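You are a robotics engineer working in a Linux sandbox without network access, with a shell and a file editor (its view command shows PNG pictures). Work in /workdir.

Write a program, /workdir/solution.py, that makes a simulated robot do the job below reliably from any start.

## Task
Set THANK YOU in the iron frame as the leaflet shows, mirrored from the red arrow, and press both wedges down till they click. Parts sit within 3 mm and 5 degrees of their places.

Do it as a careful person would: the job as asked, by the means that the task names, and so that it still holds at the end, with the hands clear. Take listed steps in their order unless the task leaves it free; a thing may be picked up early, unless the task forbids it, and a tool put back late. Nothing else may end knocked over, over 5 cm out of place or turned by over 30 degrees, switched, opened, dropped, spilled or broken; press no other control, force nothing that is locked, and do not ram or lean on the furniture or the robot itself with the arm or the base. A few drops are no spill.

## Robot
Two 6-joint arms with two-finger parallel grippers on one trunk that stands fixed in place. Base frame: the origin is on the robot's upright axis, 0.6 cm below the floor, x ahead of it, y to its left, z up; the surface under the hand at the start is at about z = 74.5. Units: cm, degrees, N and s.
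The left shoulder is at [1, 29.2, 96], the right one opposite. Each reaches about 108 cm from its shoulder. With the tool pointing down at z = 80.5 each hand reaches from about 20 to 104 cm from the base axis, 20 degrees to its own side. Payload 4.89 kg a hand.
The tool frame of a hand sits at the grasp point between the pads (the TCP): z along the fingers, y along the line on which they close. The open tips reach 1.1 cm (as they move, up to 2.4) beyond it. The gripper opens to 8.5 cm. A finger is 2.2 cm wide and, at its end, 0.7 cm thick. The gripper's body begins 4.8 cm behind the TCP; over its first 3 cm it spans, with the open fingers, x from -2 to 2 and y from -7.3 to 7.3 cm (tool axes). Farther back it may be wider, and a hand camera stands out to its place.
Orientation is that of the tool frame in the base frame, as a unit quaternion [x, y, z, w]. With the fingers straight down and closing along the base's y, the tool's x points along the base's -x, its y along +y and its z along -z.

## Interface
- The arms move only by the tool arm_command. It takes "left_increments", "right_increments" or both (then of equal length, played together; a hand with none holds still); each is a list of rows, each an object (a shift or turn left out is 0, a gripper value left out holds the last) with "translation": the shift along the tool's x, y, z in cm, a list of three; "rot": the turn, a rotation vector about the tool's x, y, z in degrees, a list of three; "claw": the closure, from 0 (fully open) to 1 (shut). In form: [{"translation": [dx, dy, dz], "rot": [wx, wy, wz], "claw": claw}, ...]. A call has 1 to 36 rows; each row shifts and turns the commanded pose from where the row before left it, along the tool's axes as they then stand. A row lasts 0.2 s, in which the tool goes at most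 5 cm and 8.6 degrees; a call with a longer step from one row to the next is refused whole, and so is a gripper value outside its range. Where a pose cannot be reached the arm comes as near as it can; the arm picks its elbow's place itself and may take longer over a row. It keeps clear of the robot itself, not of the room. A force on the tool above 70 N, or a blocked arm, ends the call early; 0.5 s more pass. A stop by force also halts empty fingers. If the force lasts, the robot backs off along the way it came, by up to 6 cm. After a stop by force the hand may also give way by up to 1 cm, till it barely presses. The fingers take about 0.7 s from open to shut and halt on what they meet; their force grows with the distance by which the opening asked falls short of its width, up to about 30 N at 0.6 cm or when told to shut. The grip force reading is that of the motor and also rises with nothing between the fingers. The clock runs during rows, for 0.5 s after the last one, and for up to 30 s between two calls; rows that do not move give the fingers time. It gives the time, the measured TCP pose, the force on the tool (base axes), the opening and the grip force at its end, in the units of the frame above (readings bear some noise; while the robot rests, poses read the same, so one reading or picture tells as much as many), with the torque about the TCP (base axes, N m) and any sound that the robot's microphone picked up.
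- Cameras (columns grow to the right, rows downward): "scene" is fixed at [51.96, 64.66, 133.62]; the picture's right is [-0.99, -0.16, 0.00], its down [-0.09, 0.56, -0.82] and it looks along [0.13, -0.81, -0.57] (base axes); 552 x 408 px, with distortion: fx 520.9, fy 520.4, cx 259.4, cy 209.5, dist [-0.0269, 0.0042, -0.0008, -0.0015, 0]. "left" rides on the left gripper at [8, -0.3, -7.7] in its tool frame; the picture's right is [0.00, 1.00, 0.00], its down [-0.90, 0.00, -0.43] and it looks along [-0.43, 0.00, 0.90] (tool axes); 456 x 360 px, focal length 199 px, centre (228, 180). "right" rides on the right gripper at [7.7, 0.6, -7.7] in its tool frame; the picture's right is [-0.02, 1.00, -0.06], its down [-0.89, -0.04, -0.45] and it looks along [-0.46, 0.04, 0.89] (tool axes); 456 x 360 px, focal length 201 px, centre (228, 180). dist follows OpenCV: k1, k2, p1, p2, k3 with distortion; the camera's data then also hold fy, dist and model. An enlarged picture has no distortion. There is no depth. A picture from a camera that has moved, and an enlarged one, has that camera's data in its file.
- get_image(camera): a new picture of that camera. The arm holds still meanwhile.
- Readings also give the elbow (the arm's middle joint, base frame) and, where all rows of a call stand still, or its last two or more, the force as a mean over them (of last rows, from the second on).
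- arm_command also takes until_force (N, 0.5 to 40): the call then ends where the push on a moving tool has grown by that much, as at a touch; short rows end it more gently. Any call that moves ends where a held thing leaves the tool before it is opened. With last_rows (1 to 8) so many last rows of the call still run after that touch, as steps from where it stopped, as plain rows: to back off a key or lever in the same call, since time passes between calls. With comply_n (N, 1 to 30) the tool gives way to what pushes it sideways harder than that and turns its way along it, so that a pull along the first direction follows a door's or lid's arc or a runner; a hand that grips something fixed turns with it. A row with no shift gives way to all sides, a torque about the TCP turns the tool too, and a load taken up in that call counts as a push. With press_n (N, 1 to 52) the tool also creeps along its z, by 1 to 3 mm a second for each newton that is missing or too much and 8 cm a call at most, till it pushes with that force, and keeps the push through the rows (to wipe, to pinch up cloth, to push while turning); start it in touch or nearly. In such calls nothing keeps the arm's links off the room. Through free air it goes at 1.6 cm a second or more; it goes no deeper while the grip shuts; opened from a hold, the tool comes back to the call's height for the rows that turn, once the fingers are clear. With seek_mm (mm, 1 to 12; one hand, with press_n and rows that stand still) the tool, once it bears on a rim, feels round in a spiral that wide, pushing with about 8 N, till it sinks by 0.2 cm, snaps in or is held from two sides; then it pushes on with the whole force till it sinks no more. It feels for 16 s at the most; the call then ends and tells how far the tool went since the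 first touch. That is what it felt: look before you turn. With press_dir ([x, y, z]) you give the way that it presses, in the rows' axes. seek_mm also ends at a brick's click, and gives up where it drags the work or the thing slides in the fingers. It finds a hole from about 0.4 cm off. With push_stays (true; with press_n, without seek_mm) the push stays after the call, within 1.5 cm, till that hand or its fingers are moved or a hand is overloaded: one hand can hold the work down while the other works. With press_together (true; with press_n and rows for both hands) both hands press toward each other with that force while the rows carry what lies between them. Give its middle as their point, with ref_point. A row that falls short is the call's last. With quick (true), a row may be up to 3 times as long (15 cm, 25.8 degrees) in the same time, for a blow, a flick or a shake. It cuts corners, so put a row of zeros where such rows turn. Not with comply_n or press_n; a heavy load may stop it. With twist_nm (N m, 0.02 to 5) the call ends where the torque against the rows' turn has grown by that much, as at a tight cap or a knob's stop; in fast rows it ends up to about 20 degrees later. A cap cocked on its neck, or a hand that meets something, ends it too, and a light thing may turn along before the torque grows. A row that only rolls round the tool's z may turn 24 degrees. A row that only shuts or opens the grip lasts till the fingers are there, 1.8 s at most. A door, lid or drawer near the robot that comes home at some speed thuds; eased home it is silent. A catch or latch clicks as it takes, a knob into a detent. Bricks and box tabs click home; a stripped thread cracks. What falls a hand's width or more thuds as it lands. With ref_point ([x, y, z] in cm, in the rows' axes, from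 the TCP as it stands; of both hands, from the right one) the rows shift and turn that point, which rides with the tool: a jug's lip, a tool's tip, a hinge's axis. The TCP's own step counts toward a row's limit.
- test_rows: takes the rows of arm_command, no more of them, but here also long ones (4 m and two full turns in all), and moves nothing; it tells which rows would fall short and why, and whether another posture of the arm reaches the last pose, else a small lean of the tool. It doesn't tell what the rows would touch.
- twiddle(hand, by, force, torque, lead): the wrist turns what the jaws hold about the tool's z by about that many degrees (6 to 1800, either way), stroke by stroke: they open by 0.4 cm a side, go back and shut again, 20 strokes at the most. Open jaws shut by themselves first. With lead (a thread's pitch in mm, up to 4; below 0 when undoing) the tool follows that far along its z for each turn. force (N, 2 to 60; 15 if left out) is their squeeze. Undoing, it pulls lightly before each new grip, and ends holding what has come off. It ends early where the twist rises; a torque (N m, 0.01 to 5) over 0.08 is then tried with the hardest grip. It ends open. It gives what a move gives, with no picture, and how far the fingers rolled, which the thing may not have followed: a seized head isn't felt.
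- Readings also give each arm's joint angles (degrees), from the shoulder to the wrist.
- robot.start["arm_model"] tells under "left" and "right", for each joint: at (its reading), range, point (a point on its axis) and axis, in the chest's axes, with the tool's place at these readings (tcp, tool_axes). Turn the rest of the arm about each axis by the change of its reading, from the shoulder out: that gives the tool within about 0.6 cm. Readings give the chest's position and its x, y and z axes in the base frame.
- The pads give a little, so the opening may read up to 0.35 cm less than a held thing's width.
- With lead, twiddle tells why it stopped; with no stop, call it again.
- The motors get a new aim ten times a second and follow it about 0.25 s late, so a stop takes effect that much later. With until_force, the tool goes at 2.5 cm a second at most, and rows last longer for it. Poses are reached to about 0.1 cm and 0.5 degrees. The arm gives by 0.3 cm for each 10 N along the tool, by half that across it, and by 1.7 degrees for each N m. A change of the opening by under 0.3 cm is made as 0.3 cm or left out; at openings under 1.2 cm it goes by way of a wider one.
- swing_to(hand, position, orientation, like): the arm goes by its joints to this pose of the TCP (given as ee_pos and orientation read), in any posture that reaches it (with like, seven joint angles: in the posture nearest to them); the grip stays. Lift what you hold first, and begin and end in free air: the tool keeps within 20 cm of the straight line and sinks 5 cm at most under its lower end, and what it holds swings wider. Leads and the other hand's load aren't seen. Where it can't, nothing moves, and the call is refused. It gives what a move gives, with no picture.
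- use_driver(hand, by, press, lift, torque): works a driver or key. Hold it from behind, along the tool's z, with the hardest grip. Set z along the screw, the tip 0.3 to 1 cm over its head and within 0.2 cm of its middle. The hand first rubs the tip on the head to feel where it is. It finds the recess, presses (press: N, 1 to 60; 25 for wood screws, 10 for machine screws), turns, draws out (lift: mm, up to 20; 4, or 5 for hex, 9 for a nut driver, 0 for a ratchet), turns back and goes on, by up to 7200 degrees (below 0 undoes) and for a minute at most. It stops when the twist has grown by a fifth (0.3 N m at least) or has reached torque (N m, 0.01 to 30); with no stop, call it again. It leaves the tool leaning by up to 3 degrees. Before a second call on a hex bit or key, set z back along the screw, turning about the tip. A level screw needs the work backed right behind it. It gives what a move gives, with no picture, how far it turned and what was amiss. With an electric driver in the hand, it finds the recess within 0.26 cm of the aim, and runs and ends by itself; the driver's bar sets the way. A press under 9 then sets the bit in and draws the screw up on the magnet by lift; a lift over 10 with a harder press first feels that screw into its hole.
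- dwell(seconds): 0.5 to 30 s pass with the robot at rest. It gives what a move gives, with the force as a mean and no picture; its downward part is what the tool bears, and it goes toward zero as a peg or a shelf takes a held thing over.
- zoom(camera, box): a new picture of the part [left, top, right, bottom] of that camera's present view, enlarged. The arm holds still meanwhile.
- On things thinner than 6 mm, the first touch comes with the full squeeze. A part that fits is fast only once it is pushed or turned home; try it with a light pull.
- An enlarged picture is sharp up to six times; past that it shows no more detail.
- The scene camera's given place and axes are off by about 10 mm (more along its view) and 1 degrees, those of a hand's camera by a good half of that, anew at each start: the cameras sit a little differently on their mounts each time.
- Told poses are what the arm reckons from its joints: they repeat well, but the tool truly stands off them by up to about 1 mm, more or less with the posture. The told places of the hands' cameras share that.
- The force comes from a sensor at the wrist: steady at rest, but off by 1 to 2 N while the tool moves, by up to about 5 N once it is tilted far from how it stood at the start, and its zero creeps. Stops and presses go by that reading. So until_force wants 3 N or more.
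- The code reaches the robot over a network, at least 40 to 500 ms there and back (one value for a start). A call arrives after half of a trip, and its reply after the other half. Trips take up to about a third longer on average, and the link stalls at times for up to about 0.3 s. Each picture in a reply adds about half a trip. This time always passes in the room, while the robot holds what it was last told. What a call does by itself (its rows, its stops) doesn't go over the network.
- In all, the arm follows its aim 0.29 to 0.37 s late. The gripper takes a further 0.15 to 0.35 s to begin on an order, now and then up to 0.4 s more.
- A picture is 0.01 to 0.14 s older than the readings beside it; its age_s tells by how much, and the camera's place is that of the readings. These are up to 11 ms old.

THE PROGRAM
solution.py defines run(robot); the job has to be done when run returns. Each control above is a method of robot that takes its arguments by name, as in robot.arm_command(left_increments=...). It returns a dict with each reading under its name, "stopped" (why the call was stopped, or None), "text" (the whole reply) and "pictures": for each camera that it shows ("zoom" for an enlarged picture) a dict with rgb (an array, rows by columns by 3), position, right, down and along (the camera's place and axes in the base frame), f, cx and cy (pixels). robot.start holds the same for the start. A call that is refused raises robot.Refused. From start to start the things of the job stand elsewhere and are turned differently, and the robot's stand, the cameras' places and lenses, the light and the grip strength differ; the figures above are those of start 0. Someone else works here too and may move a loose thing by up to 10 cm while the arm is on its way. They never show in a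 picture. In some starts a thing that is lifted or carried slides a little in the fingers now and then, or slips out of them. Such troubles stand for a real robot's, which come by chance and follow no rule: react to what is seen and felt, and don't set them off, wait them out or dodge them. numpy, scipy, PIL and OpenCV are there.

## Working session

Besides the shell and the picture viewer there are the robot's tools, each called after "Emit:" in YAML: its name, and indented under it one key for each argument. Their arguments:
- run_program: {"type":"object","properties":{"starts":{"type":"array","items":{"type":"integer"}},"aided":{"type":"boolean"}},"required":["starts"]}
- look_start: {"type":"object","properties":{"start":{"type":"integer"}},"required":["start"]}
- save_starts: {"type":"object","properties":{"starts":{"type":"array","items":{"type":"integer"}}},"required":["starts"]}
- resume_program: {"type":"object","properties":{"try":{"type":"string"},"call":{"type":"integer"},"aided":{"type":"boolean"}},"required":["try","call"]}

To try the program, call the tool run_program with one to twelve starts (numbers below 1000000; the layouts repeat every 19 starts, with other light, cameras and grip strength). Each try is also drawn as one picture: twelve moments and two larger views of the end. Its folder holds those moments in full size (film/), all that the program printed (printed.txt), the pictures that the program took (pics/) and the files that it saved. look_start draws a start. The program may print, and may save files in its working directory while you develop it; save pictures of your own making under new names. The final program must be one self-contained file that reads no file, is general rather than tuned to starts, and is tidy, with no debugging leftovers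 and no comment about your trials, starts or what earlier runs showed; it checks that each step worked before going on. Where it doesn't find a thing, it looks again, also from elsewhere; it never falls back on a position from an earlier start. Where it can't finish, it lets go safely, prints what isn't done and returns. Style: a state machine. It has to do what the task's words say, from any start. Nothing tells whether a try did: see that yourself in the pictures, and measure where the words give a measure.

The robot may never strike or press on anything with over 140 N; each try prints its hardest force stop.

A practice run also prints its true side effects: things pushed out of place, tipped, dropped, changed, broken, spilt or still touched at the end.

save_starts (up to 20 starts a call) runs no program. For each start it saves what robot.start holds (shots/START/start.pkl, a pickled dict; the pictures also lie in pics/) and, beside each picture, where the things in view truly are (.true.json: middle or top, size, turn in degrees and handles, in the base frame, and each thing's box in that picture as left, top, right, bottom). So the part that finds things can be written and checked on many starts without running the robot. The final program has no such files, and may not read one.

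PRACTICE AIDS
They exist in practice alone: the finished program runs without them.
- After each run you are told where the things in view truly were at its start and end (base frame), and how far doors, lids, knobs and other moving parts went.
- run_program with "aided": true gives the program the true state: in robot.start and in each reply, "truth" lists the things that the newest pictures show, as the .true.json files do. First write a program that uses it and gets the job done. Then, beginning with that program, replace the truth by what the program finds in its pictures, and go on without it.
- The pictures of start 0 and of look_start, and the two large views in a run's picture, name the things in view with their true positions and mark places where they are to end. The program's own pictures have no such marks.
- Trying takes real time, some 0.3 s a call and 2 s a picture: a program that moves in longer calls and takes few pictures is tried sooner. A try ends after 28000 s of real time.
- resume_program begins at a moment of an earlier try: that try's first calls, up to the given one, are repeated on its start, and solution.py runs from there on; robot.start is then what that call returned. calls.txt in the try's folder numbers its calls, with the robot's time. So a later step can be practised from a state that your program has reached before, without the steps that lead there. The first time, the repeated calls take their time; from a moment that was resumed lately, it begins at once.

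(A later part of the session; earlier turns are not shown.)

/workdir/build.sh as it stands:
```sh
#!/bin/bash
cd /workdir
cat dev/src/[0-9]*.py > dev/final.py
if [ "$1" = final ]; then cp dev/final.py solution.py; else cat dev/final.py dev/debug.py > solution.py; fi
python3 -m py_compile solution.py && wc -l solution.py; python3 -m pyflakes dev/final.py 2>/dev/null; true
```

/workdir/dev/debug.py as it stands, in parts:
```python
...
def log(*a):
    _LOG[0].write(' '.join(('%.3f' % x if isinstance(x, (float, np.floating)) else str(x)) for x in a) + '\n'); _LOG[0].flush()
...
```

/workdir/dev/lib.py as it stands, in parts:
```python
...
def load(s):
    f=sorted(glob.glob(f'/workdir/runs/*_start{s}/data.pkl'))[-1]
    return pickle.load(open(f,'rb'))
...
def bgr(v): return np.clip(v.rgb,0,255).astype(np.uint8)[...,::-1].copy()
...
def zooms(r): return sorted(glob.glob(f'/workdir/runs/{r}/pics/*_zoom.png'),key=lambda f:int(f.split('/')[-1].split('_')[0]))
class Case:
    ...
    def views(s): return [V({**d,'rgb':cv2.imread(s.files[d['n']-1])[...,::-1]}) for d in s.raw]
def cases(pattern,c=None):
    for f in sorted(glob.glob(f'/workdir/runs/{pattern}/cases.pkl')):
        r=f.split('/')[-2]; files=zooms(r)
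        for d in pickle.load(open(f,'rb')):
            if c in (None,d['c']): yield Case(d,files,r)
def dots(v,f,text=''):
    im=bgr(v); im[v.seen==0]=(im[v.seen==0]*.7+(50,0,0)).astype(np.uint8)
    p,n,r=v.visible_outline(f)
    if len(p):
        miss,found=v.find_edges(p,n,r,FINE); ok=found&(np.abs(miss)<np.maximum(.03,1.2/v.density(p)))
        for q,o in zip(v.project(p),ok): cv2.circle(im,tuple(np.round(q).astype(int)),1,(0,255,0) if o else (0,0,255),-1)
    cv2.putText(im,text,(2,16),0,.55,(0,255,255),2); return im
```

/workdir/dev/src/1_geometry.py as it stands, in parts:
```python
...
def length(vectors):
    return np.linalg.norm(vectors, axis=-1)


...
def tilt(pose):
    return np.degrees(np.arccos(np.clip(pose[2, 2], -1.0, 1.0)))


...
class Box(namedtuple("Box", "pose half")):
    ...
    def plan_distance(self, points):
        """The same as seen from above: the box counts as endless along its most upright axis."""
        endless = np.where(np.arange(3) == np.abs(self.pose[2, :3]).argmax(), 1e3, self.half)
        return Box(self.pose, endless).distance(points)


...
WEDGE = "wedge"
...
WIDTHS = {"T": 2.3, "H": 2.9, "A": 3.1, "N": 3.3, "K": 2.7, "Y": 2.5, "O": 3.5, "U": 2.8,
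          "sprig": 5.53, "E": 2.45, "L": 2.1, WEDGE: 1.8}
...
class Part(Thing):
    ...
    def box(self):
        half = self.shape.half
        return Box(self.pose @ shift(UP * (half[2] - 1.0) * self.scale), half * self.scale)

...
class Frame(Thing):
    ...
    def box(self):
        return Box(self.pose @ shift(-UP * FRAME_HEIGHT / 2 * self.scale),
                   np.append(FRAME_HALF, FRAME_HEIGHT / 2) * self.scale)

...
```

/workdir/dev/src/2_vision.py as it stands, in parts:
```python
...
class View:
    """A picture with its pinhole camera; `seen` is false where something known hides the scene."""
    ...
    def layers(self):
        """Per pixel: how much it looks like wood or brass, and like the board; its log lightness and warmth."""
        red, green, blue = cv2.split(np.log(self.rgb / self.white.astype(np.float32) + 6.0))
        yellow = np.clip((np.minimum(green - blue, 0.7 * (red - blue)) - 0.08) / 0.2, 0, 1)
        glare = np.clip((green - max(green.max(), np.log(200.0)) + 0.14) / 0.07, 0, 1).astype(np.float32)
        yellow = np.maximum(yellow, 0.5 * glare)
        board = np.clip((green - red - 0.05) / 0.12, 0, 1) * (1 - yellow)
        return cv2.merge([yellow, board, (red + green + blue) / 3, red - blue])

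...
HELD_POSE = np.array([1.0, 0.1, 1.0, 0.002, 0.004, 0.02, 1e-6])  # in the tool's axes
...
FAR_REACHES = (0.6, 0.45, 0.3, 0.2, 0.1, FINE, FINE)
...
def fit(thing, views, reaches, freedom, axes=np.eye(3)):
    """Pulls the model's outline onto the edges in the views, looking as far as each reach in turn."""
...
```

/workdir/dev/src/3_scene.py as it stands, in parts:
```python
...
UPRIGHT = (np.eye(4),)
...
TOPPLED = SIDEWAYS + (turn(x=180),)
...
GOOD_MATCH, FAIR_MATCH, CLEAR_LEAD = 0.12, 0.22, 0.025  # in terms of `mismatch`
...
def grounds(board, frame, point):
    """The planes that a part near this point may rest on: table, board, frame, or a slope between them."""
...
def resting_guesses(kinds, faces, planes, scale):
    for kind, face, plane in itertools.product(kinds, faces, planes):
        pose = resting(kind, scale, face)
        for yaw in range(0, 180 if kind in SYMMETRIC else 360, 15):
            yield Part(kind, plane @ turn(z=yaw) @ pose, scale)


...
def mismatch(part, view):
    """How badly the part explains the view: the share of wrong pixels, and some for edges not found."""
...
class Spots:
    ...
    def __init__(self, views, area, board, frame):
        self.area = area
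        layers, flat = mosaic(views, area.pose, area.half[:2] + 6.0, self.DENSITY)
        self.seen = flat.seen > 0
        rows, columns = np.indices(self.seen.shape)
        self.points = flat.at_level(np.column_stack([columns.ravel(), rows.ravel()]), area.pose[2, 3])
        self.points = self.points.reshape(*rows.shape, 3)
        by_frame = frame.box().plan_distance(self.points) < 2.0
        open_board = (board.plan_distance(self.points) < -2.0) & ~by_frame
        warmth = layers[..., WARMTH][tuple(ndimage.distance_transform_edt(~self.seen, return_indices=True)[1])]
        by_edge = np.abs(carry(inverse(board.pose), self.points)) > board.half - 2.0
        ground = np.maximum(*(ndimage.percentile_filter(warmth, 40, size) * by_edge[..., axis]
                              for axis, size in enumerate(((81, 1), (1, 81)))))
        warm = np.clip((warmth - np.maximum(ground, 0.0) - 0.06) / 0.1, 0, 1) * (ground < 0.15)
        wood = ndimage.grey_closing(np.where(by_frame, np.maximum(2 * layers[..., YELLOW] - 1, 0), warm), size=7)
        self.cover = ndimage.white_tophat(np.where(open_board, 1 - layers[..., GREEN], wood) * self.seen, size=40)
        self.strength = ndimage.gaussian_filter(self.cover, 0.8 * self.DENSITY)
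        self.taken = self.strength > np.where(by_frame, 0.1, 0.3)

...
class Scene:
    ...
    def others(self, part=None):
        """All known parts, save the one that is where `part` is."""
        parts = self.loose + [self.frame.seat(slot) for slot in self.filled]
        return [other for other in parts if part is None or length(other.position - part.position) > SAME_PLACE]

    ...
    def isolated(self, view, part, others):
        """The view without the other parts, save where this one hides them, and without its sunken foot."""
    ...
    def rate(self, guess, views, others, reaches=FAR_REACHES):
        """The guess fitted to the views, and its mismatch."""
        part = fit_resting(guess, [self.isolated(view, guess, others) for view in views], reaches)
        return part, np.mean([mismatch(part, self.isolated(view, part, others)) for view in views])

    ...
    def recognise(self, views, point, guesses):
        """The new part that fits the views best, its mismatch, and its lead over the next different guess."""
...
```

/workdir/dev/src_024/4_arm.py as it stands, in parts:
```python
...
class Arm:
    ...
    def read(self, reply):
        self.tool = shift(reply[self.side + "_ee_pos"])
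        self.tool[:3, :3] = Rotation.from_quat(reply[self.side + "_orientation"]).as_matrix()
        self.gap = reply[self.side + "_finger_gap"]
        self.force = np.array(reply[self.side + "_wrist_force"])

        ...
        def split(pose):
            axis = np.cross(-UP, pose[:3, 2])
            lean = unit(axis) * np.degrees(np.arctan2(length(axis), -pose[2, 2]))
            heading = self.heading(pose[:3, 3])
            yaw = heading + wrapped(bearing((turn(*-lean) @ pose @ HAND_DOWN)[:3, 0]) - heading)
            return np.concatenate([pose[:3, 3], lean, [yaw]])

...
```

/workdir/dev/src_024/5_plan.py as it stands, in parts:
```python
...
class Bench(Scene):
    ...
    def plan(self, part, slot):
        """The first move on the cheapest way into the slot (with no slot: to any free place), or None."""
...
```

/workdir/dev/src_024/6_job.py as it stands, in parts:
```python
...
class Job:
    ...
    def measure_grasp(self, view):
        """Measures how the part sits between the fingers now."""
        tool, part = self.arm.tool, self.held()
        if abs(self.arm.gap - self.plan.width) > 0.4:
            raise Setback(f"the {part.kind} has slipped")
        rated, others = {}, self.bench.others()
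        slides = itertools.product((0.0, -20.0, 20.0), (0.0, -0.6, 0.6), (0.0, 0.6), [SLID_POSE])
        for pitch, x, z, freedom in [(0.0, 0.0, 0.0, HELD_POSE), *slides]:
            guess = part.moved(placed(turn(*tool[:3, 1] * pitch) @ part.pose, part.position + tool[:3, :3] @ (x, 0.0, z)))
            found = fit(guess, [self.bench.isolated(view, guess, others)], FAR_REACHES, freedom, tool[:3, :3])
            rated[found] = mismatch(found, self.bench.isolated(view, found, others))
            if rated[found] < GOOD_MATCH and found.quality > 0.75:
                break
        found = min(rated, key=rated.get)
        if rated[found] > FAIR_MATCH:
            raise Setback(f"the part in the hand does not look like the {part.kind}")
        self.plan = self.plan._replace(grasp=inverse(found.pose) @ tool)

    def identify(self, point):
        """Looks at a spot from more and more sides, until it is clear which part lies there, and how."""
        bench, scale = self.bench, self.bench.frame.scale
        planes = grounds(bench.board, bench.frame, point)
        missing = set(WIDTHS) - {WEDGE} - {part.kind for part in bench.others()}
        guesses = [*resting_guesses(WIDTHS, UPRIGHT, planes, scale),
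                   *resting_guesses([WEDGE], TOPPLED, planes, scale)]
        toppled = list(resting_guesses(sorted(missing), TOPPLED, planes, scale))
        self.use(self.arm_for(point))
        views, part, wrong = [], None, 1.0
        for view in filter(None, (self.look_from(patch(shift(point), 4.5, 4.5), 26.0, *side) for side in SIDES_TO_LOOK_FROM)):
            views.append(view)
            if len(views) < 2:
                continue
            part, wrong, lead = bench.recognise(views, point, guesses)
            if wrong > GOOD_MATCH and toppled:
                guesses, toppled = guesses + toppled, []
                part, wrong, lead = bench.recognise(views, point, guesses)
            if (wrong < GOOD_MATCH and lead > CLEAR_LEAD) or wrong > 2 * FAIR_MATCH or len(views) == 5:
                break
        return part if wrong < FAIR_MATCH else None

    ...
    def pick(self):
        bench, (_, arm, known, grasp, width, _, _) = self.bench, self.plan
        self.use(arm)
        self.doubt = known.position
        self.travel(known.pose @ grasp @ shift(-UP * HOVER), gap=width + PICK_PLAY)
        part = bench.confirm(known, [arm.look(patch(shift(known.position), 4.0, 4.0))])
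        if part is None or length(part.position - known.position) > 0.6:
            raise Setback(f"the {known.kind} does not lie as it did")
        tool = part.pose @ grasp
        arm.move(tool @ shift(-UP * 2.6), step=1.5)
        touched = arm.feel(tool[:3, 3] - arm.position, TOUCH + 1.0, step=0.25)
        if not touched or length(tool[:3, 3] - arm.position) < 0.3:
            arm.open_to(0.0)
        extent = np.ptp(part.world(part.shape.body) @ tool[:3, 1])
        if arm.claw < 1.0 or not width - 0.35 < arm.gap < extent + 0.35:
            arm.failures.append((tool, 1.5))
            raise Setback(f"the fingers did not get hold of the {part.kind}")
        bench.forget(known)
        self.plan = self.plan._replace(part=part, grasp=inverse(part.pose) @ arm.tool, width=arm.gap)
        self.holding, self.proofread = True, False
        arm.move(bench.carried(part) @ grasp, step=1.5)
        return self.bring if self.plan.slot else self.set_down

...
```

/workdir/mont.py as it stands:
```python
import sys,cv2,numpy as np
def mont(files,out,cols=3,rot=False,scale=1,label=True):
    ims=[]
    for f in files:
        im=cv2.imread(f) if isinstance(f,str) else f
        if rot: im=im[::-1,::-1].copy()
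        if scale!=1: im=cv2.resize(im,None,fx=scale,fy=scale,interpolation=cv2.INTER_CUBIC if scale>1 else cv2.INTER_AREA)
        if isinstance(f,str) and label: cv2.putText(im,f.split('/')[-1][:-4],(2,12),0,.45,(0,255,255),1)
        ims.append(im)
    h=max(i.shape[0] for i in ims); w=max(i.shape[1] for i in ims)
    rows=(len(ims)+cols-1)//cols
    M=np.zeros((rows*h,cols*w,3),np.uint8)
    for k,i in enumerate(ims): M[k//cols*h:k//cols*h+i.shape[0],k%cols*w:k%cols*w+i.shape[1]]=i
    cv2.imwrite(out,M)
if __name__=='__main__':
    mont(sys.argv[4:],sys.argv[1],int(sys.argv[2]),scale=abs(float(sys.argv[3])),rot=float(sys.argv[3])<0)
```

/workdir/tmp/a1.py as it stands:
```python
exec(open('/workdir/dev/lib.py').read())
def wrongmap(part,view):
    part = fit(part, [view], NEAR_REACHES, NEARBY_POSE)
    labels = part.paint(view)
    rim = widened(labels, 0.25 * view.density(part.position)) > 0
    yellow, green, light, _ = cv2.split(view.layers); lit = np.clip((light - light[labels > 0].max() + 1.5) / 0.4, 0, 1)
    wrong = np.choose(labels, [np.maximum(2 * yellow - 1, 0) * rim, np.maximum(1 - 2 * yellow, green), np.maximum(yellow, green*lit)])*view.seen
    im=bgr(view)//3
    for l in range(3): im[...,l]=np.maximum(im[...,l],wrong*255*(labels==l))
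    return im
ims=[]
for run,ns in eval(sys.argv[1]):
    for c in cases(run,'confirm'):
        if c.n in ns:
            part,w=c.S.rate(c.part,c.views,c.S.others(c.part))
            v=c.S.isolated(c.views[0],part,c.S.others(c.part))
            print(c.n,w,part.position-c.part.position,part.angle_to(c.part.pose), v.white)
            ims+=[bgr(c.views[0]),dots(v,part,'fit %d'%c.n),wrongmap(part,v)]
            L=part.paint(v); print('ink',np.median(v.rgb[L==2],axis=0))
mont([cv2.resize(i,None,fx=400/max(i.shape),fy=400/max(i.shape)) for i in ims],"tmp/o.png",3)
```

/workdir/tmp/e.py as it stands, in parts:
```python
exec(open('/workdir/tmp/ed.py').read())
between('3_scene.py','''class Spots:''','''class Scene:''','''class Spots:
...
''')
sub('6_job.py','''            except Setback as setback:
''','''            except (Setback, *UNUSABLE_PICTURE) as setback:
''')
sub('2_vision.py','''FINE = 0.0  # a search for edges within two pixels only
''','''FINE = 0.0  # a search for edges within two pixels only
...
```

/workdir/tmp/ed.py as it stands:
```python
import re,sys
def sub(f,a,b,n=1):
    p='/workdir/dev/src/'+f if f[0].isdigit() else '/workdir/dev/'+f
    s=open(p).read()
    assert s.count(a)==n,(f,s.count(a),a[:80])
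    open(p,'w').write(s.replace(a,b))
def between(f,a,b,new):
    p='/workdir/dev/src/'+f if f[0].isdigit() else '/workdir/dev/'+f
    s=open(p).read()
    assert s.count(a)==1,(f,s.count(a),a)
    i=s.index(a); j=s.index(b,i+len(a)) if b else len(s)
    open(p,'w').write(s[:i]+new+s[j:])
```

View /workdir/tmp/o.png

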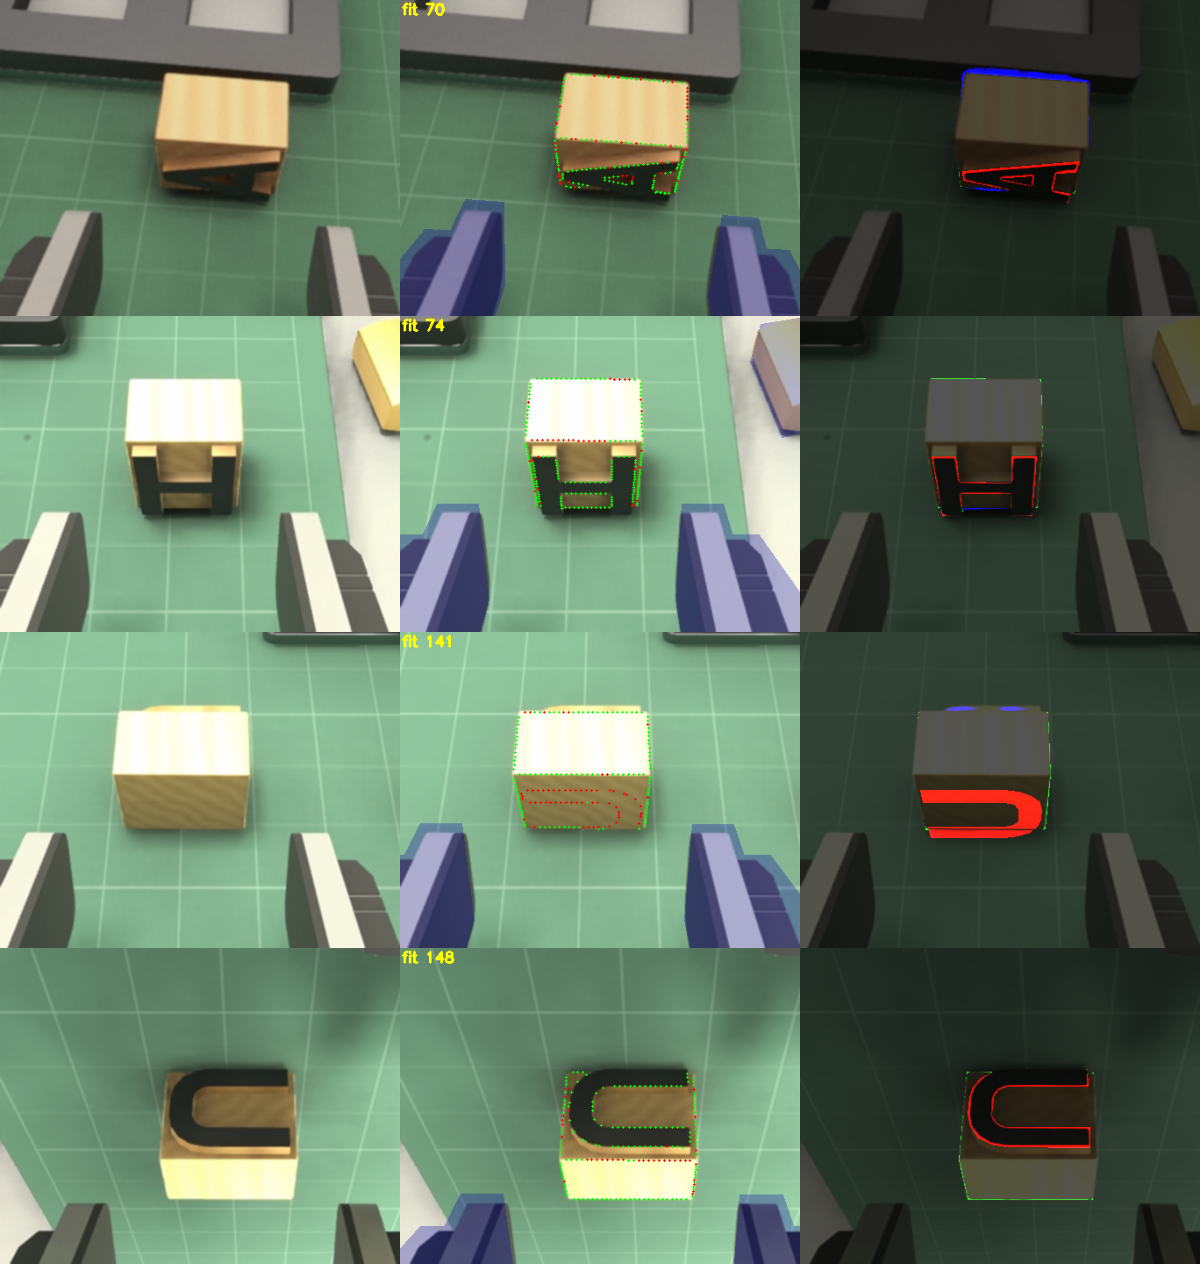

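```bash
cd /workdir; sed -i 's/ndimage.percentile_filter(warmth, 40, size)/ndimage.median_filter(warmth, size)/' dev/src/3_scene.py; python3 tmp/spots_eval.py '0[12]*' | sed -n '1,5p;18,30p'
cat > tmp/rec_eval.py <<'E'
exec(open('/workdir/dev/lib.py').read())
from multiprocessing import Pool
def one(run):
    out=[]
    st,calls=pickle.load(open(f'runs/{run}/record.pkl','rb'))
    if sum(m=='zoom' for m,k,r in calls)!=len(zooms(run)): return out
    C=list(cases(run,'recognise')); k=0
    for i,c in enumerate(C):
        if i+1<len(C) and np.allclose(C[i+1].point,c.point) and C[i+1].raw[0]['n']==c.raw[0]['n']: continue
        off=c.S.board.plan_distance(c.point)
        if off>5:
            k+=1
            if k>5: continue
        if c.by=='survey' and i%4: continue
        S=c.S; scale=S.frame.scale; planes=grounds(S.board,S.frame,c.point)
        missing = set(WIDTHS) - {WEDGE} - {p.kind for p in S.others() if S.board.plan_distance(p.position)<5}
        g=[*resting_guesses(WIDTHS,UPRIGHT,planes,scale),*resting_guesses([WEDGE],TOPPLED,planes,scale)]
        p,w,l=S.recognise(c.views,c.point,g)
        if w>GOOD_MATCH: p,w,l=S.recognise(c.views,c.point,g+list(resting_guesses(sorted(missing)[:3],TOPPLED,planes,scale)))
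        if p: out.append((run,c.n,c.by,len(c.views),p.kind,float(w),float(l),float(p.quality),float(tilt(p.pose)),float(off),float(S.frame.box().plan_distance(c.point))))
        del c.__dict__['views']
    return out
runs=[f.split('/')[-2] for p in sys.argv[1:] for f in sorted(glob.glob(f'runs/{p}/cases.pkl'))]
with Pool(2) as P: R=sum(P.map(one,runs,1),[])
pickle.dump(R,open('tmp/rec.pkl','wb'))
f=lambda r:print(*['%.3f'%x if isinstance(x,float) else x for x in r])
print(len(R),'run n by views kind wrong lead quality tilt offboard offframe')
for r in sorted(R,key=lambda r:r[7]):
    if r[7]<0.6 or r[5]>0.11: f(r)
E
time python3 tmp/rec_eval.py '024*' '018*' '017*'
```

```text
1161 parts; missed 1 ; false 8 off board >4: 1
part 018_start26 120 wedge 0.00 False 17.30 40.50
part 018_start29 22 T 0.50 True 1.52 10.58
part 018_start29 22 A 0.53 True 1.71 10.77
part 024_start22 22 N 0.74 True 2.04 9.86
Counter({'024_start20': 3, '018_start26': 2, '018_start29': 2, '024_start31': 1})
false 018_start26 268 search 0.97 [ 69.4 -11.2  75.9] -13.74 0.08
false 018_start29 102 recover 0.22 [64.4 12.6 76. ] -11.31 0.05
false 018_start29 121 search 0.24 [64.2 12.8 76. ] -11.20 0.09
false 018_start26 268 search 0.87 [ 74.5 -26.7  75.9] -2.63 0.08
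false 024_start20 60 recover 0.98 [61.9  6.3 75.8] -1.09 0.05
false 024_start20 87 recover 0.98 [61.9  6.3 75.8] -1.08 0.05
false 024_start20 97 recover 0.98 [61.6  6.3 75.8] -0.82 0.05
false 024_start31 175 search 0.30 [94.6 -5.  75.8] 9.07 0.09
209 run n by views kind wrong lead quality tilt offboard offframe
018_start26 99 search 3 O 0.459 0.001 0.010 180.000 18.151 42.019
024_start31 182 search 5 sprig 0.304 0.000 0.018 180.000 7.333 16.974
024_start22 89 recover 5 sprig 0.428 0.009 0.030 0.000 7.448 24.026
024_start22 84 recover 4 K 0.518 0.001 0.036 0.000 9.510 34.809
018_start29 109 search 5 O 0.480 0.004 0.038 90.000 9.665 25.332
018_start29 131 search 5 O 0.382 0.004 0.047 180.000 8.434 17.590
024_start20 70 recover 5 H 0.215 0.001 0.057 180.000 8.067 16.994
018_start26 108 search 4 O 0.464 0.025 0.060 90.000 12.021 35.290
018_start29 113 search 4 O 0.532 0.002 0.063 90.000 8.076 29.546
018_start26 118 search 5 O 0.397 0.010 0.070 180.000 9.470 22.099
018_start29 126 search 5 O 0.389 0.005 0.071 180.000 7.798 18.879
024_start20 65 recover 5 wedge 0.208 0.007 0.072 90.000 8.034 16.962
024_start20 102 recover 5 H 0.198 0.018 0.077 180.000 11.177 21.378
024_start31 163 search 5 sprig 0.398 0.000 0.083 180.000 15.716 42.042
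018_start33 125 recover 5 sprig 0.362 0.000 0.085 180.000 8.126 16.782
018_start33 120 recover 5 sprig 0.365 0.000 0.085 180.000 8.389 17.048
024_start21 59 recover 4 T 0.452 0.000 0.086 180.000 9.092 18.232
024_start31 187 search 5 sprig 0.293 0.000 0.088 180.000 7.218 16.671
018_start36 122 recover 2 wedge 0.487 0.019 0.097 90.000 8.775 19.887
018_start26 104 search 5 O 0.492 0.008 0.100 180.000 11.455 31.636
018_start36 120 recover 5 wedge 0.533 0.003 0.109 90.000 10.222 33.770
024_start20 80 recover 5 H 0.375 0.017 0.112 180.000 7.786 16.714
024_start20 75 recover 5 H 0.262 0.013 0.112 180.000 7.844 16.772
018_start26 113 search 5 O 0.394 0.001 0.116 180.000 8.200 26.397
018_start29 117 search 4 O 0.506 0.006 0.116 90.000 11.321 37.230
024_start31 168 search 5 wedge 0.426 0.020 0.122 180.000 9.388 34.794
024_start31 173 search 5 wedge 0.332 0.008 0.138 180.000 6.977 18.099
018_start36 129 recover 5 wedge 0.096 0.005 0.271 158.275 -10.242 -2.493
018_start36 177 recover 5 wedge 0.094 0.012 0.272 21.582 -10.109 -2.549
018_start36 192 recover 5 wedge 0.088 0.016 0.316 159.180 -10.038 -2.514
018_start36 158 recover 5 wedge 0.103 0.001 0.331 76.507 -10.146 -2.540
024_start31 138 recover 3 U 0.099 0.060 0.333 90.000 -12.270 3.753
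018_start36 141 recover 3 wedge 0.100 0.025 0.355 160.000 -10.175 -2.505
017_start13 26 survey 2 sprig 0.045 0.179 0.363 0.000 1.295 10.695
024_start22 45 survey 5 wedge 0.145 0.173 0.392 0.000 -2.394 22.811
024_start25 76 recover 2 A 0.084 0.042 0.405 90.000 -12.804 2.676
024_start25 150 recover 5 A 0.073 0.053 0.407 90.000 -12.775 2.662
017_start13 34 survey 2 L 0.082 0.165 0.426 0.000 -6.397 6.175
018_start28 113 recover 2 Y 0.078 0.177 0.427 0.000 -12.254 -3.220
024_start22 93 recover 2 K 0.046 0.032 0.438 90.000 -12.606 -3.782
024_start25 126 recover 3 A 0.072 0.043 0.446 90.000 -12.796 2.672
024_start25 97 recover 2 A 0.080 0.049 0.451 90.000 -12.779 2.657
024_start25 69 recover 2 A 0.080 0.048 0.453 90.000 -12.784 2.677
024_start25 83 recover 2 A 0.077 0.050 0.456 90.000 -12.811 2.710
024_start20 219 search 3 H 0.036 0.060 0.456 180.000 -1.434 7.466
024_start25 133 recover 2 A 0.083 0.044 0.458 90.000 -12.774 2.625
018_start29 53 survey 2 wedge 0.091 0.083 0.463 0.000 -4.056 5.896
024_start22 103 recover 4 K 0.085 0.090 0.463 90.000 -4.243 4.565
024_start25 118 recover 2 A 0.079 0.046 0.464 90.000 -12.787 2.674
024_start25 111 recover 2 A 0.083 0.043 0.464 90.000 -12.802 2.654
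024_start25 104 recover 2 A 0.080 0.048 0.469 90.000 -12.787 2.646
024_start25 140 recover 2 A 0.082 0.045 0.470 90.000 -12.767 2.678
024_start31 309 search 2 L 0.087 0.165 0.478 0.000 -6.355 6.579
024_start25 90 recover 2 A 0.082 0.046 0.482 90.000 -12.765 2.672
024_start21 81 recover 5 A 0.019 0.001 0.485 180.000 -14.093 4.587
018_start33 95 recover 2 Y 0.031 0.179 0.491 0.000 -10.014 -1.382
024_start31 239 search 2 L 0.088 0.166 0.492 0.000 -6.356 6.580
017_start17 26 survey 2 wedge 0.051 0.243 0.508 0.000 -2.048 22.549
018_start36 79 recover 2 K 0.040 0.158 0.508 23.903 -11.920 -3.480
017_start15 34 survey 2 L 0.085 0.177 0.516 0.000 -5.926 5.901
018_start36 26 survey 2 wedge 0.052 0.169 0.518 0.000 -2.036 22.418
024_start23 50 survey 2 Y 0.047 0.178 0.519 17.178 0.925 8.722
024_start21 138 recover 2 sprig 0.074 0.148 0.521 27.780 -9.039 2.579
024_start31 279 search 2 wedge 0.087 0.074 0.521 0.000 -0.888 7.559
024_start20 132 recover 5 H 0.029 0.220 0.528 180.000 -2.065 6.860
017_start11 34 survey 2 Y 0.050 0.189 0.529 0.000 -1.965 6.509
018_start33 34 survey 2 L 0.058 0.227 0.530 0.000 -6.398 5.154
024_start20 85 recover 5 H 0.027 0.226 0.531 180.000 -1.808 7.120
024_start31 42 survey 2 wedge 0.086 0.076 0.532 0.000 -0.959 7.490
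017_start13 111 recover 2 sprig 0.030 0.322 0.538 0.000 -11.712 -3.136
018_start28 102 recover 2 K 0.071 0.264 0.542 0.000 -10.841 -3.153
024_start25 50 survey 2 wedge 0.051 0.113 0.543 0.000 -2.858 6.589
024_start23 34 survey 2 H 0.045 0.162 0.543 0.000 -4.717 21.862
017_start11 26 survey 2 sprig 0.066 0.177 0.545 0.000 -3.653 21.700
017_start13 95 recover 2 O 0.017 0.088 0.546 0.000 -12.402 -3.808
024_start20 92 recover 5 H 0.027 0.234 0.547 180.000 -1.746 7.182
017_start16 110 recover 2 wedge 0.059 0.241 0.554 0.000 -2.928 4.429
024_start21 34 survey 2 wedge 0.064 0.117 0.557 0.000 -1.510 7.071
024_start23 107 recover 3 H 0.063 0.114 0.567 90.000 -4.235 8.307
017_start18 42 survey 2 wedge 0.065 0.157 0.568 0.000 -1.835 7.391
024_start22 142 recover 2 O 0.058 0.064 0.572 21.704 -11.767 -3.104
024_start23 62 recover 2 H 0.027 0.160 0.579 90.000 -6.563 15.716
024_start31 277 search 2 wedge 0.044 0.063 0.582 90.000 1.762 10.226
017_start13 42 survey 2 wedge 0.080 0.084 0.583 0.000 -12.883 10.716
024_start31 147 recover 2 U 0.044 0.044 0.586 90.000 -7.159 6.294
024_start22 119 recover 2 Y 0.110 0.129 0.587 0.000 -13.993 1.979
024_start23 91 recover 3 H 0.060 0.111 0.588 90.000 -4.229 8.303
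024_start22 135 recover 2 O 0.058 0.056 0.590 22.592 -12.094 -3.252
017_start16 44 survey 2 wedge 0.084 0.197 0.592 0.000 -3.125 4.213
024_start23 131 recover 3 H 0.056 0.118 0.593 90.000 -4.247 8.309
018_start28 74 recover 5 H 0.120 0.161 0.634 90.000 -5.304 3.671
real	7m7.039s
user	12m41.833s
sys	0m32.401s
```

```bash
cd /workdir; cat > tmp/e1.py <<'E'
exec(open('/workdir/tmp/ed.py').read())
sub('6_job.py','return part if wrong < FAIR_MATCH else None','return part if wrong < FAIR_MATCH and part.quality > 0.2 else None')
E
python3 tmp/e1.py; cat > tmp/a4.py <<'E'
sys_argv=__import__('sys').argv
src=open('/workdir/tmp/a1.py').read(); exec(src[:src.index('ims=[]')])
ims=[]
run,n=sys.argv[1],int(sys.argv[2])
for c in cases(run,'recognise'):
    if c.n==n:
        S=c.S; scale=S.frame.scale; planes=grounds(S.board,S.frame,c.point)
        g=[*resting_guesses(WIDTHS,UPRIGHT,planes,scale),*resting_guesses([WEDGE]+sys.argv[3:],TOPPLED,planes,scale)]
        p,w,l=S.recognise(c.views,c.point,g); print(p.kind,w,l,p.position,tilt(p.pose))
        for v in c.views:
            v=S.isolated(v,p,S.others()); ims+=[bgr(v),dots(v,p,'%.3f'%mismatch(p,v)),wrongmap(p,v)]
        break
mont([cv2.resize(i,None,fx=300/max(i.shape),fy=300/max(i.shape)) for i in ims],"tmp/o.png",6)
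E
python3 tmp/a4.py 024_start22 45
```

```text
wedge 0.14490604015976488 0.17305055465960334 [ 54.62 -19.8   75.73] 8.537736462515939e-07
```

View /workdir/tmp/o.png

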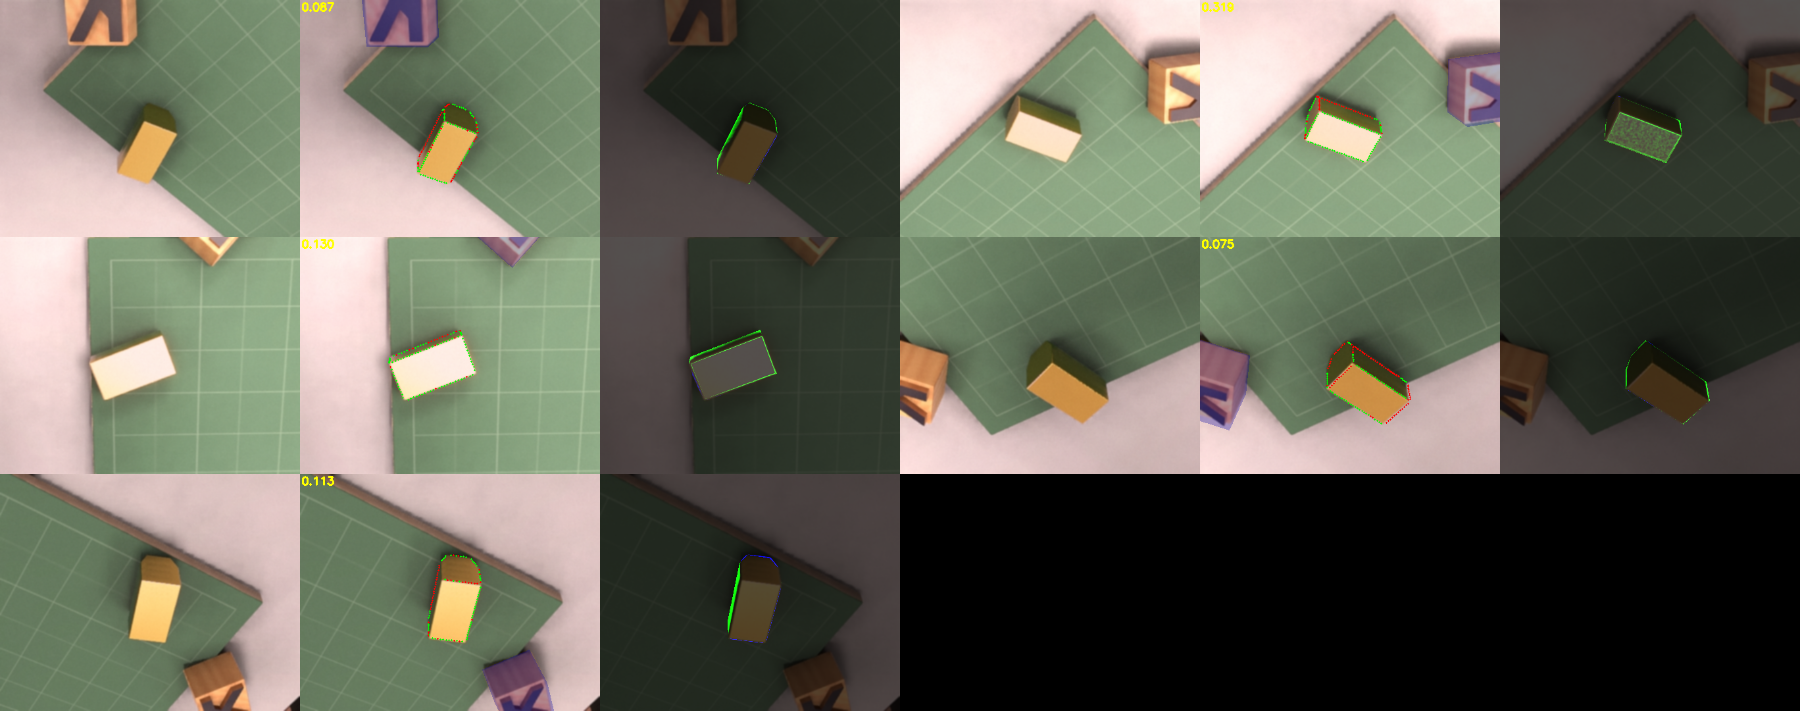

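```bash
cd /workdir; cat > tmp/conf_eval.py <<'E'
exec(open('/workdir/dev/lib.py').read())
if len(sys.argv)>2: exec(open(sys.argv[2]).read())
from multiprocessing import Pool
def one(run):
    out=[]
    st,calls=pickle.load(open(f'runs/{run}/record.pkl','rb'))
    if sum(m=='zoom' for m,k,r in calls)!=len(zooms(run)): return out
    for c in cases(run):
        if c.c=='confirm':
            p,w=c.S.rate(c.part,c.views,c.S.others(c.part))
        elif c.c=='grasp':
            o=c.S.others(); v=c.views[0]
            p=fit(c.held,[c.S.isolated(v,c.held,o)],FAR_REACHES,HELD_POSE,c.tool[:3,:3]); w=mismatch(p,c.S.isolated(v,p,o))
        else: continue
        out.append((run,c.n,c.by,p.kind,float(w),float(p.quality),p.position))
    return out
runs=[f.split('/')[-2] for p in ('014*','017*','018*','024*','02[5-9]*','0[3-9]*') for f in sorted(glob.glob(f'runs/{p}/cases.pkl'))]
with Pool(2) as P: R=sum(P.map(one,runs,1),[])
pickle.dump(R,open(sys.argv[1],'wb'))
for by in sorted({r[2] for r in R}):
    for wd in (0,1):
        w=[r[4] for r in R if r[2]==by and (r[3]=='wedge')==wd]
        print(by,'wedge' if wd else 'block',len(w),np.round(np.percentile(w,(50,90,95,98))*100,1))
E
cat > tmp/var1.py <<'E'
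def layers(self):
    red, green, blue = cv2.split(np.log(self.rgb / self.white.astype(np.float32) + 6.0))
    yellow = np.clip((np.minimum(green - blue, 0.7 * (red - blue)) - 0.08) / 0.2, 0, 1)
    peak = np.log(self.rgb[...,:2].mean(axis=2) + 6.0)
    glare = np.clip((peak - max(peak.max(), np.log(200.0)) + 0.15) / 0.07, 0, 1).astype(np.float32)
    yellow = np.maximum(yellow, 0.5 * glare)
    board = np.clip((green - red - 0.05) / 0.12, 0, 1) * (1 - yellow)
    return cv2.merge([yellow, board, (red + green + blue) / 3, red - blue])
View.layers=cached_property(layers); View.layers.__set_name__(View,'layers')
E
time python3 tmp/conf_eval.py tmp/c0.pkl; python3 tmp/conf_eval.py tmp/c1.pkl tmp/var1.py; python3 - <<'E'
import pickle,numpy as np
A,B=[pickle.load(open(f'/workdir/tmp/c{i}.pkl','rb')) for i in (0,1)]
for a,b in zip(A,B):
    if 0.15<max(a[4],b[4])<0.6 or abs(a[4]-b[4])>0.03 or np.linalg.norm(a[6]-b[6])>0.05: print(*a[:4],'%.3f %.3f  q %.2f %.2f'%(a[4],b[4],a[5],b[5]),(a[6]-b[6]).round(2))
E
```

```text
bring block 241 [3.6 5.5 6.6 9.9]
bring wedge 52 [2.3 6.1 6.5 6.7]
check_seat block 224 [4.8 6.6 7.4 8.9]
check_seat wedge 41 [ 4.7 11.3 13.9 15.2]
inspect block 414 [ 9.7 12.8 14.2 15.5]
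inspect wedge 40 [ 4.2 10.  10.4 10.8]
pick block 311 [ 4.7  7.8 13.6 83.1]
pick wedge 57 [ 5.9  9.   9.3 11.4]
set_down block 27 [ 3.9  9.5 15.2 23.1]
set_down wedge 12 [ 4.9 10.3 10.5 10.5]
bring block 241 [3.6 5.5 6.6 9.9]
bring wedge 52 [2.4 5.9 6.4 6.5]
check_seat block 224 [4.8 6.6 7.4 8.9]
check_seat wedge 41 [ 4.7 11.3 13.9 15.2]
inspect block 414 [ 9.5 12.7 14.1 15.4]
inspect wedge 40 [ 4.2 10.  10.4 10.8]
pick block 311 [ 4.7  7.9 13.6 83.1]
pick wedge 57 [ 5.9  9.   9.6 11.5]
set_down block 27 [ 3.9  9.3 15.1 22.9]
set_down wedge 12 [ 5.3 10.2 10.4 10.5]
014_start6 83 bring H 0.171 0.171  q 0.35 0.35 [ 0. -0. -0.]
014_start8 52 set_down T 0.171 0.171  q 0.84 0.84 [0. 0. 0.]
017_start11 100 inspect H 0.174 0.174  q 0.75 0.75 [0. 0. 0.]
017_start11 100 inspect A 0.151 0.151  q 0.84 0.84 [0. 0. 0.]
017_start11 100 inspect N 0.153 0.153  q 0.85 0.85 [0. 0. 0.]
017_start11 100 inspect Y 0.168 0.168  q 0.79 0.79 [0. 0. 0.]
017_start11 100 inspect O 0.159 0.159  q 0.82 0.82 [0. 0. 0.]
017_start11 100 inspect U 0.154 0.154  q 0.81 0.81 [0. 0. 0.]
017_start11 114 inspect H 0.167 0.167  q 0.80 0.80 [0. 0. 0.]
017_start11 114 inspect N 0.156 0.156  q 0.85 0.85 [0. 0. 0.]
017_start11 114 inspect K 0.155 0.155  q 0.82 0.82 [0. 0. 0.]
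018_start28 135 inspect H 0.154 0.153  q 0.77 0.77 [ 0.  0. -0.]
018_start28 135 inspect N 0.155 0.153  q 0.81 0.79 [-0. -0.  0.]
018_start28 135 inspect K 0.157 0.155  q 0.73 0.72 [ 0. -0. -0.]
018_start28 160 inspect H 0.149 0.151  q 0.77 0.77 [ 0.  0. -0.]
018_start28 160 inspect N 0.155 0.156  q 0.75 0.75 [-0.  0.  0.]
018_start28 160 inspect K 0.166 0.150  q 0.79 0.81 [ 0. -0.  0.]
018_start29 63 check_seat H 0.475 0.475  q 0.34 0.34 [0. 0. 0.]
018_start36 182 bring wedge 0.095 0.053  q 0.62 0.65 [-0.   -0.02 -0.01]
024_start20 93 pick H 0.208 0.208  q 0.25 0.25 [0. 0. 0.]
024_start22 181 check_seat wedge 0.189 0.189  q 0.24 0.24 [0. 0. 0.]
024_start31 139 pick U 0.168 0.168  q 0.52 0.52 [0. 0. 0.]
024_start31 140 set_down U 0.296 0.292  q 0.43 0.44 [ 0. -0.  0.]
024_start31 141 pick U 0.262 0.262  q 0.62 0.62 [-0.  0.  0.]
real	1m19.311s
user	1m21.788s
sys	0m10.423s
```

```bash
cd /workdir; cat > tmp/e1.py <<'E'
exec(open('/workdir/tmp/ed.py').read())
sub('2_vision.py','''        glare = np.clip((green - max(green.max(), np.log(200.0)) + 0.14) / 0.07, 0, 1).astype(np.float32)
''','''        bright = np.log(self.rgb[..., :2].mean(axis=2) + 6.0)
        glare = np.clip((bright - max(bright.max(), np.log(200.0)) + 0.15) / 0.07, 0, 1).astype(np.float32)
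''')
sub('6_job.py','''        if part is None or length(part.position - known.position) > 0.6:
''','''        if part is None or length(part.position - known.position) > 0.6:
            arm.failures.append((known.pose @ grasp, 1.5))
''')
sub('6_job.py','''        if rated[found] > FAIR_MATCH:
''','''        if rated[found] > FAIR_MATCH:
            self.arm.failures.append((self.plan.goal @ self.plan.grasp, 1.5))
''')
E
python3 tmp/e1.py; python3 tmp/a4.py 024_start22 45; grep -n -B12 -A25 "pic 181" runs/024_start22/log.txt | cut -c1-150 | head -70; python3 tmp/a1.py "[('024_start22',(181,)),('024_start31',(139,)),('018_start29',(63,))]"
```

```text
wedge 0.08676714678746704 0.17267056698555722 [ 54.62 -19.81  75.71] 8.537736462515939e-07
317-    feel False way 2.56 went 2.52 F [ 0.   0.6 -0.2] 
318-[bring] #590 t=1330 pic=177 cpu=119
319-    mismatch measure_grasp wedge 0.025 q 0.870 pic 178 in frame [ 9.77 -2.67  4.42]
320-    grasp change [ 0.08 -0.02 -0.06] [0.   0.04 0.02] gap 3.16/3.16
321-    frame q 0.758 moved [0.05 0.01 0.01] 0.017 pic 179
322-[insert] #593 t=1333 pic=179 cpu=119
323-    feel False way 1.60 went 1.61 F [-0.3  0.6 -0.6] [-0.12 -0.08  1.84]
324-    frame q 0.879 moved [ 0.03 -0.01 -0.02] -0.055 pic 180
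325-    settle 5 [ 0.01 -0.05  0.06] [ 0.33 -0.11  0.27]
326-    feel False way 1.50 went 1.47 F [ 0.7  0.4 -0.6] [-0.13 -0.02  0.32]
327-    feel False way 0.16 went 0.12 F [ 0.2  3.  -0.4] [-0.04 -0.08  0.32]
328-[check_seat] #605 t=1353 pic=180 cpu=119
329:    mismatch rate wedge 0.189 q 0.237 pic 181 in frame [-7.06 -2.67  0.01]
330-    seated wedge True [-0.27 -0.09  0.01] [-0.   -0.   -1.12]
331-[press] #606 t=1353 pic=181 cpu=119
332-    frame q 0.856 moved [ 0.04 -0.02  0.01] 0.265 pic 182
333-    feel True way 1.70 went 1.14 F [-0.1  0.7 -0.2] 
334-      #616 {'heard': 'snap'}
335-[inspect] #617 t=1376 pic=182 cpu=119
336-    frame q 0.926 moved [-0.02  0.07  0.02] -0.039 pic 184
337-    mismatch rate T 0.125 q 0.818 pic 184 in frame [ 6.6   2.54 -0.03]
338-    mismatch rate T 0.102 q 0.818 pic 184 in frame [ 6.6   2.54 -0.03]
339-    seated T True [ 0.04 -0.05 -0.03] [-0.  -0.  -0.4]
340-    mismatch rate H 0.116 q 0.764 pic 184 in frame [ 4.15  2.58 -0.05]
341-    mismatch rate H 0.108 q 0.764 pic 184 in frame [ 4.15  2.58 -0.05]
342-    seated H True [ 0.07 -0.   -0.05] [-0.   -0.    0.25]
343-    mismatch rate A 0.088 q 0.839 pic 184 in frame [ 1.29  2.61 -0.07]
344-    mismatch rate A 0.074 q 0.839 pic 184 in frame [ 1.29  2.61 -0.07]
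345-    seated A True [ 0.05  0.03 -0.07] [-0.   -0.    0.16]
346-    mismatch rate N 0.085 q 0.841 pic 184 in frame [-1.75  2.58 -0.06]
347-    mismatch rate N 0.092 q 0.841 pic 184 in frame [-1.75  2.58 -0.06]
348-    seated N True [ 0.05 -0.   -0.06] [-0.   -0.   -0.24]
349-    mismatch rate K 0.098 q 0.797 pic 184 in frame [-4.62  2.55 -0.04]
350-    mismatch rate K 0.119 q 0.797 pic 184 in frame [-4.62  2.55 -0.04]
351-    seated K True [ 0.03 -0.04 -0.04] [-0.   -0.    0.06]
352-    mismatch rate Y 0.112 q 0.833 pic 184 in frame [ 6.51 -2.59 -0.04]
353-    mismatch rate Y 0.072 q 0.833 pic 184 in frame [ 6.51 -2.59 -0.04]
354-    seated Y True [ 0.05 -0.   -0.04] [-0.  -0.   0.4]
181 0.18855612871666996 [-0.11  0.26  0.01] 1.1241955853701537 [1.04 0.98 0.98]
ink [nan nan nan]
139 0.16784939240765664 [0.06 0.1  0.04] 1.0033623278823154 [1.02 1.02 0.96]
ink [111.21  91.85  67.82]
63 0.47514781457872807 [-0.02 -0.03 -0.  ] 1.2446123225067474 [1.06 0.97 0.98]
ink [95.4  80.15 81.8 ]
numpy/_core/fromnumeric.py:3860: RuntimeWarning: Mean of empty slice.
  return _methods._mean(a, axis=axis, dtype=dtype,
numpy/_core/_methods.py:136: RuntimeWarning: invalid value encountered in divide
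  ret = um.true_divide(
```

View /workdir/tmp/o.png

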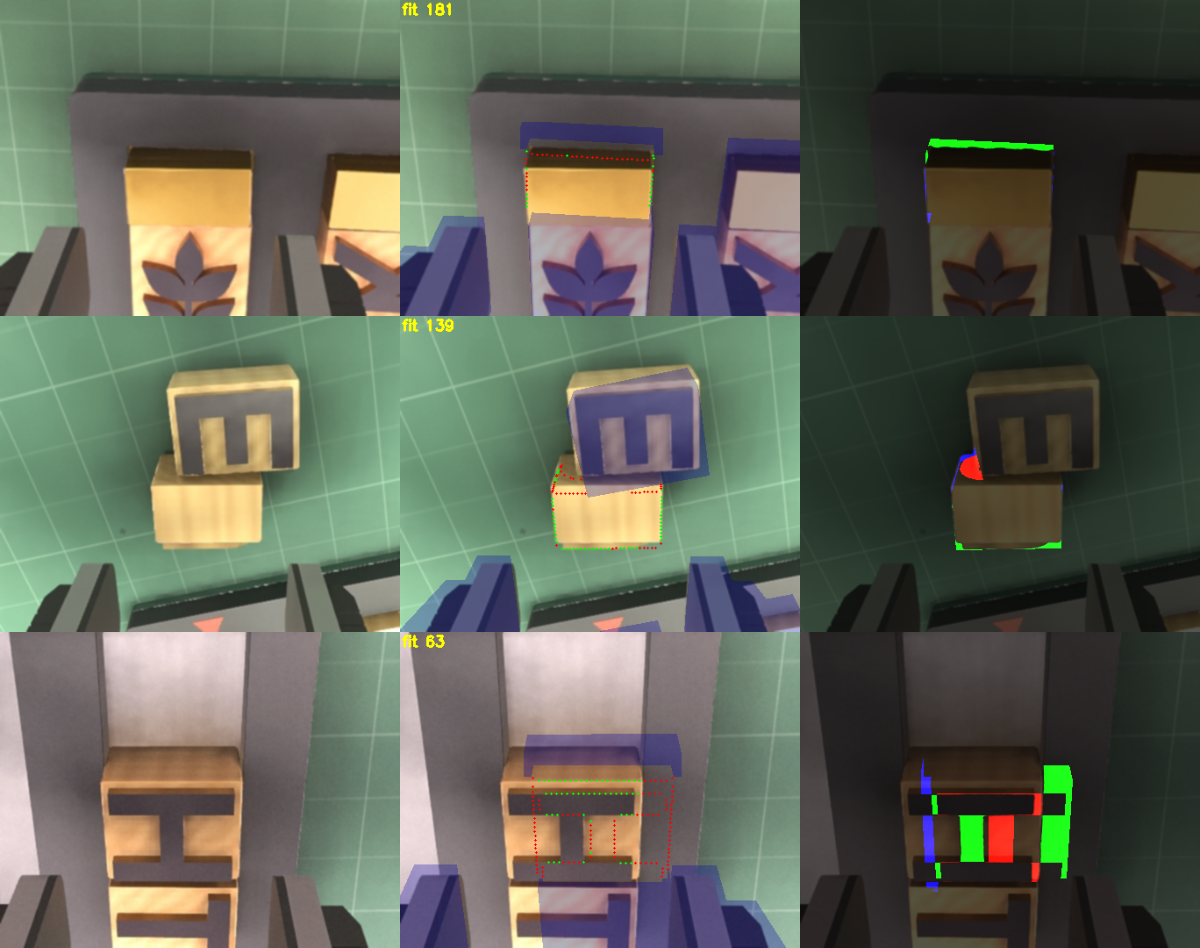

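```bash
cd /workdir; ./build.sh; cp dev/final.py dev/versions/v025.py
```

```text
1857 solution.py
```

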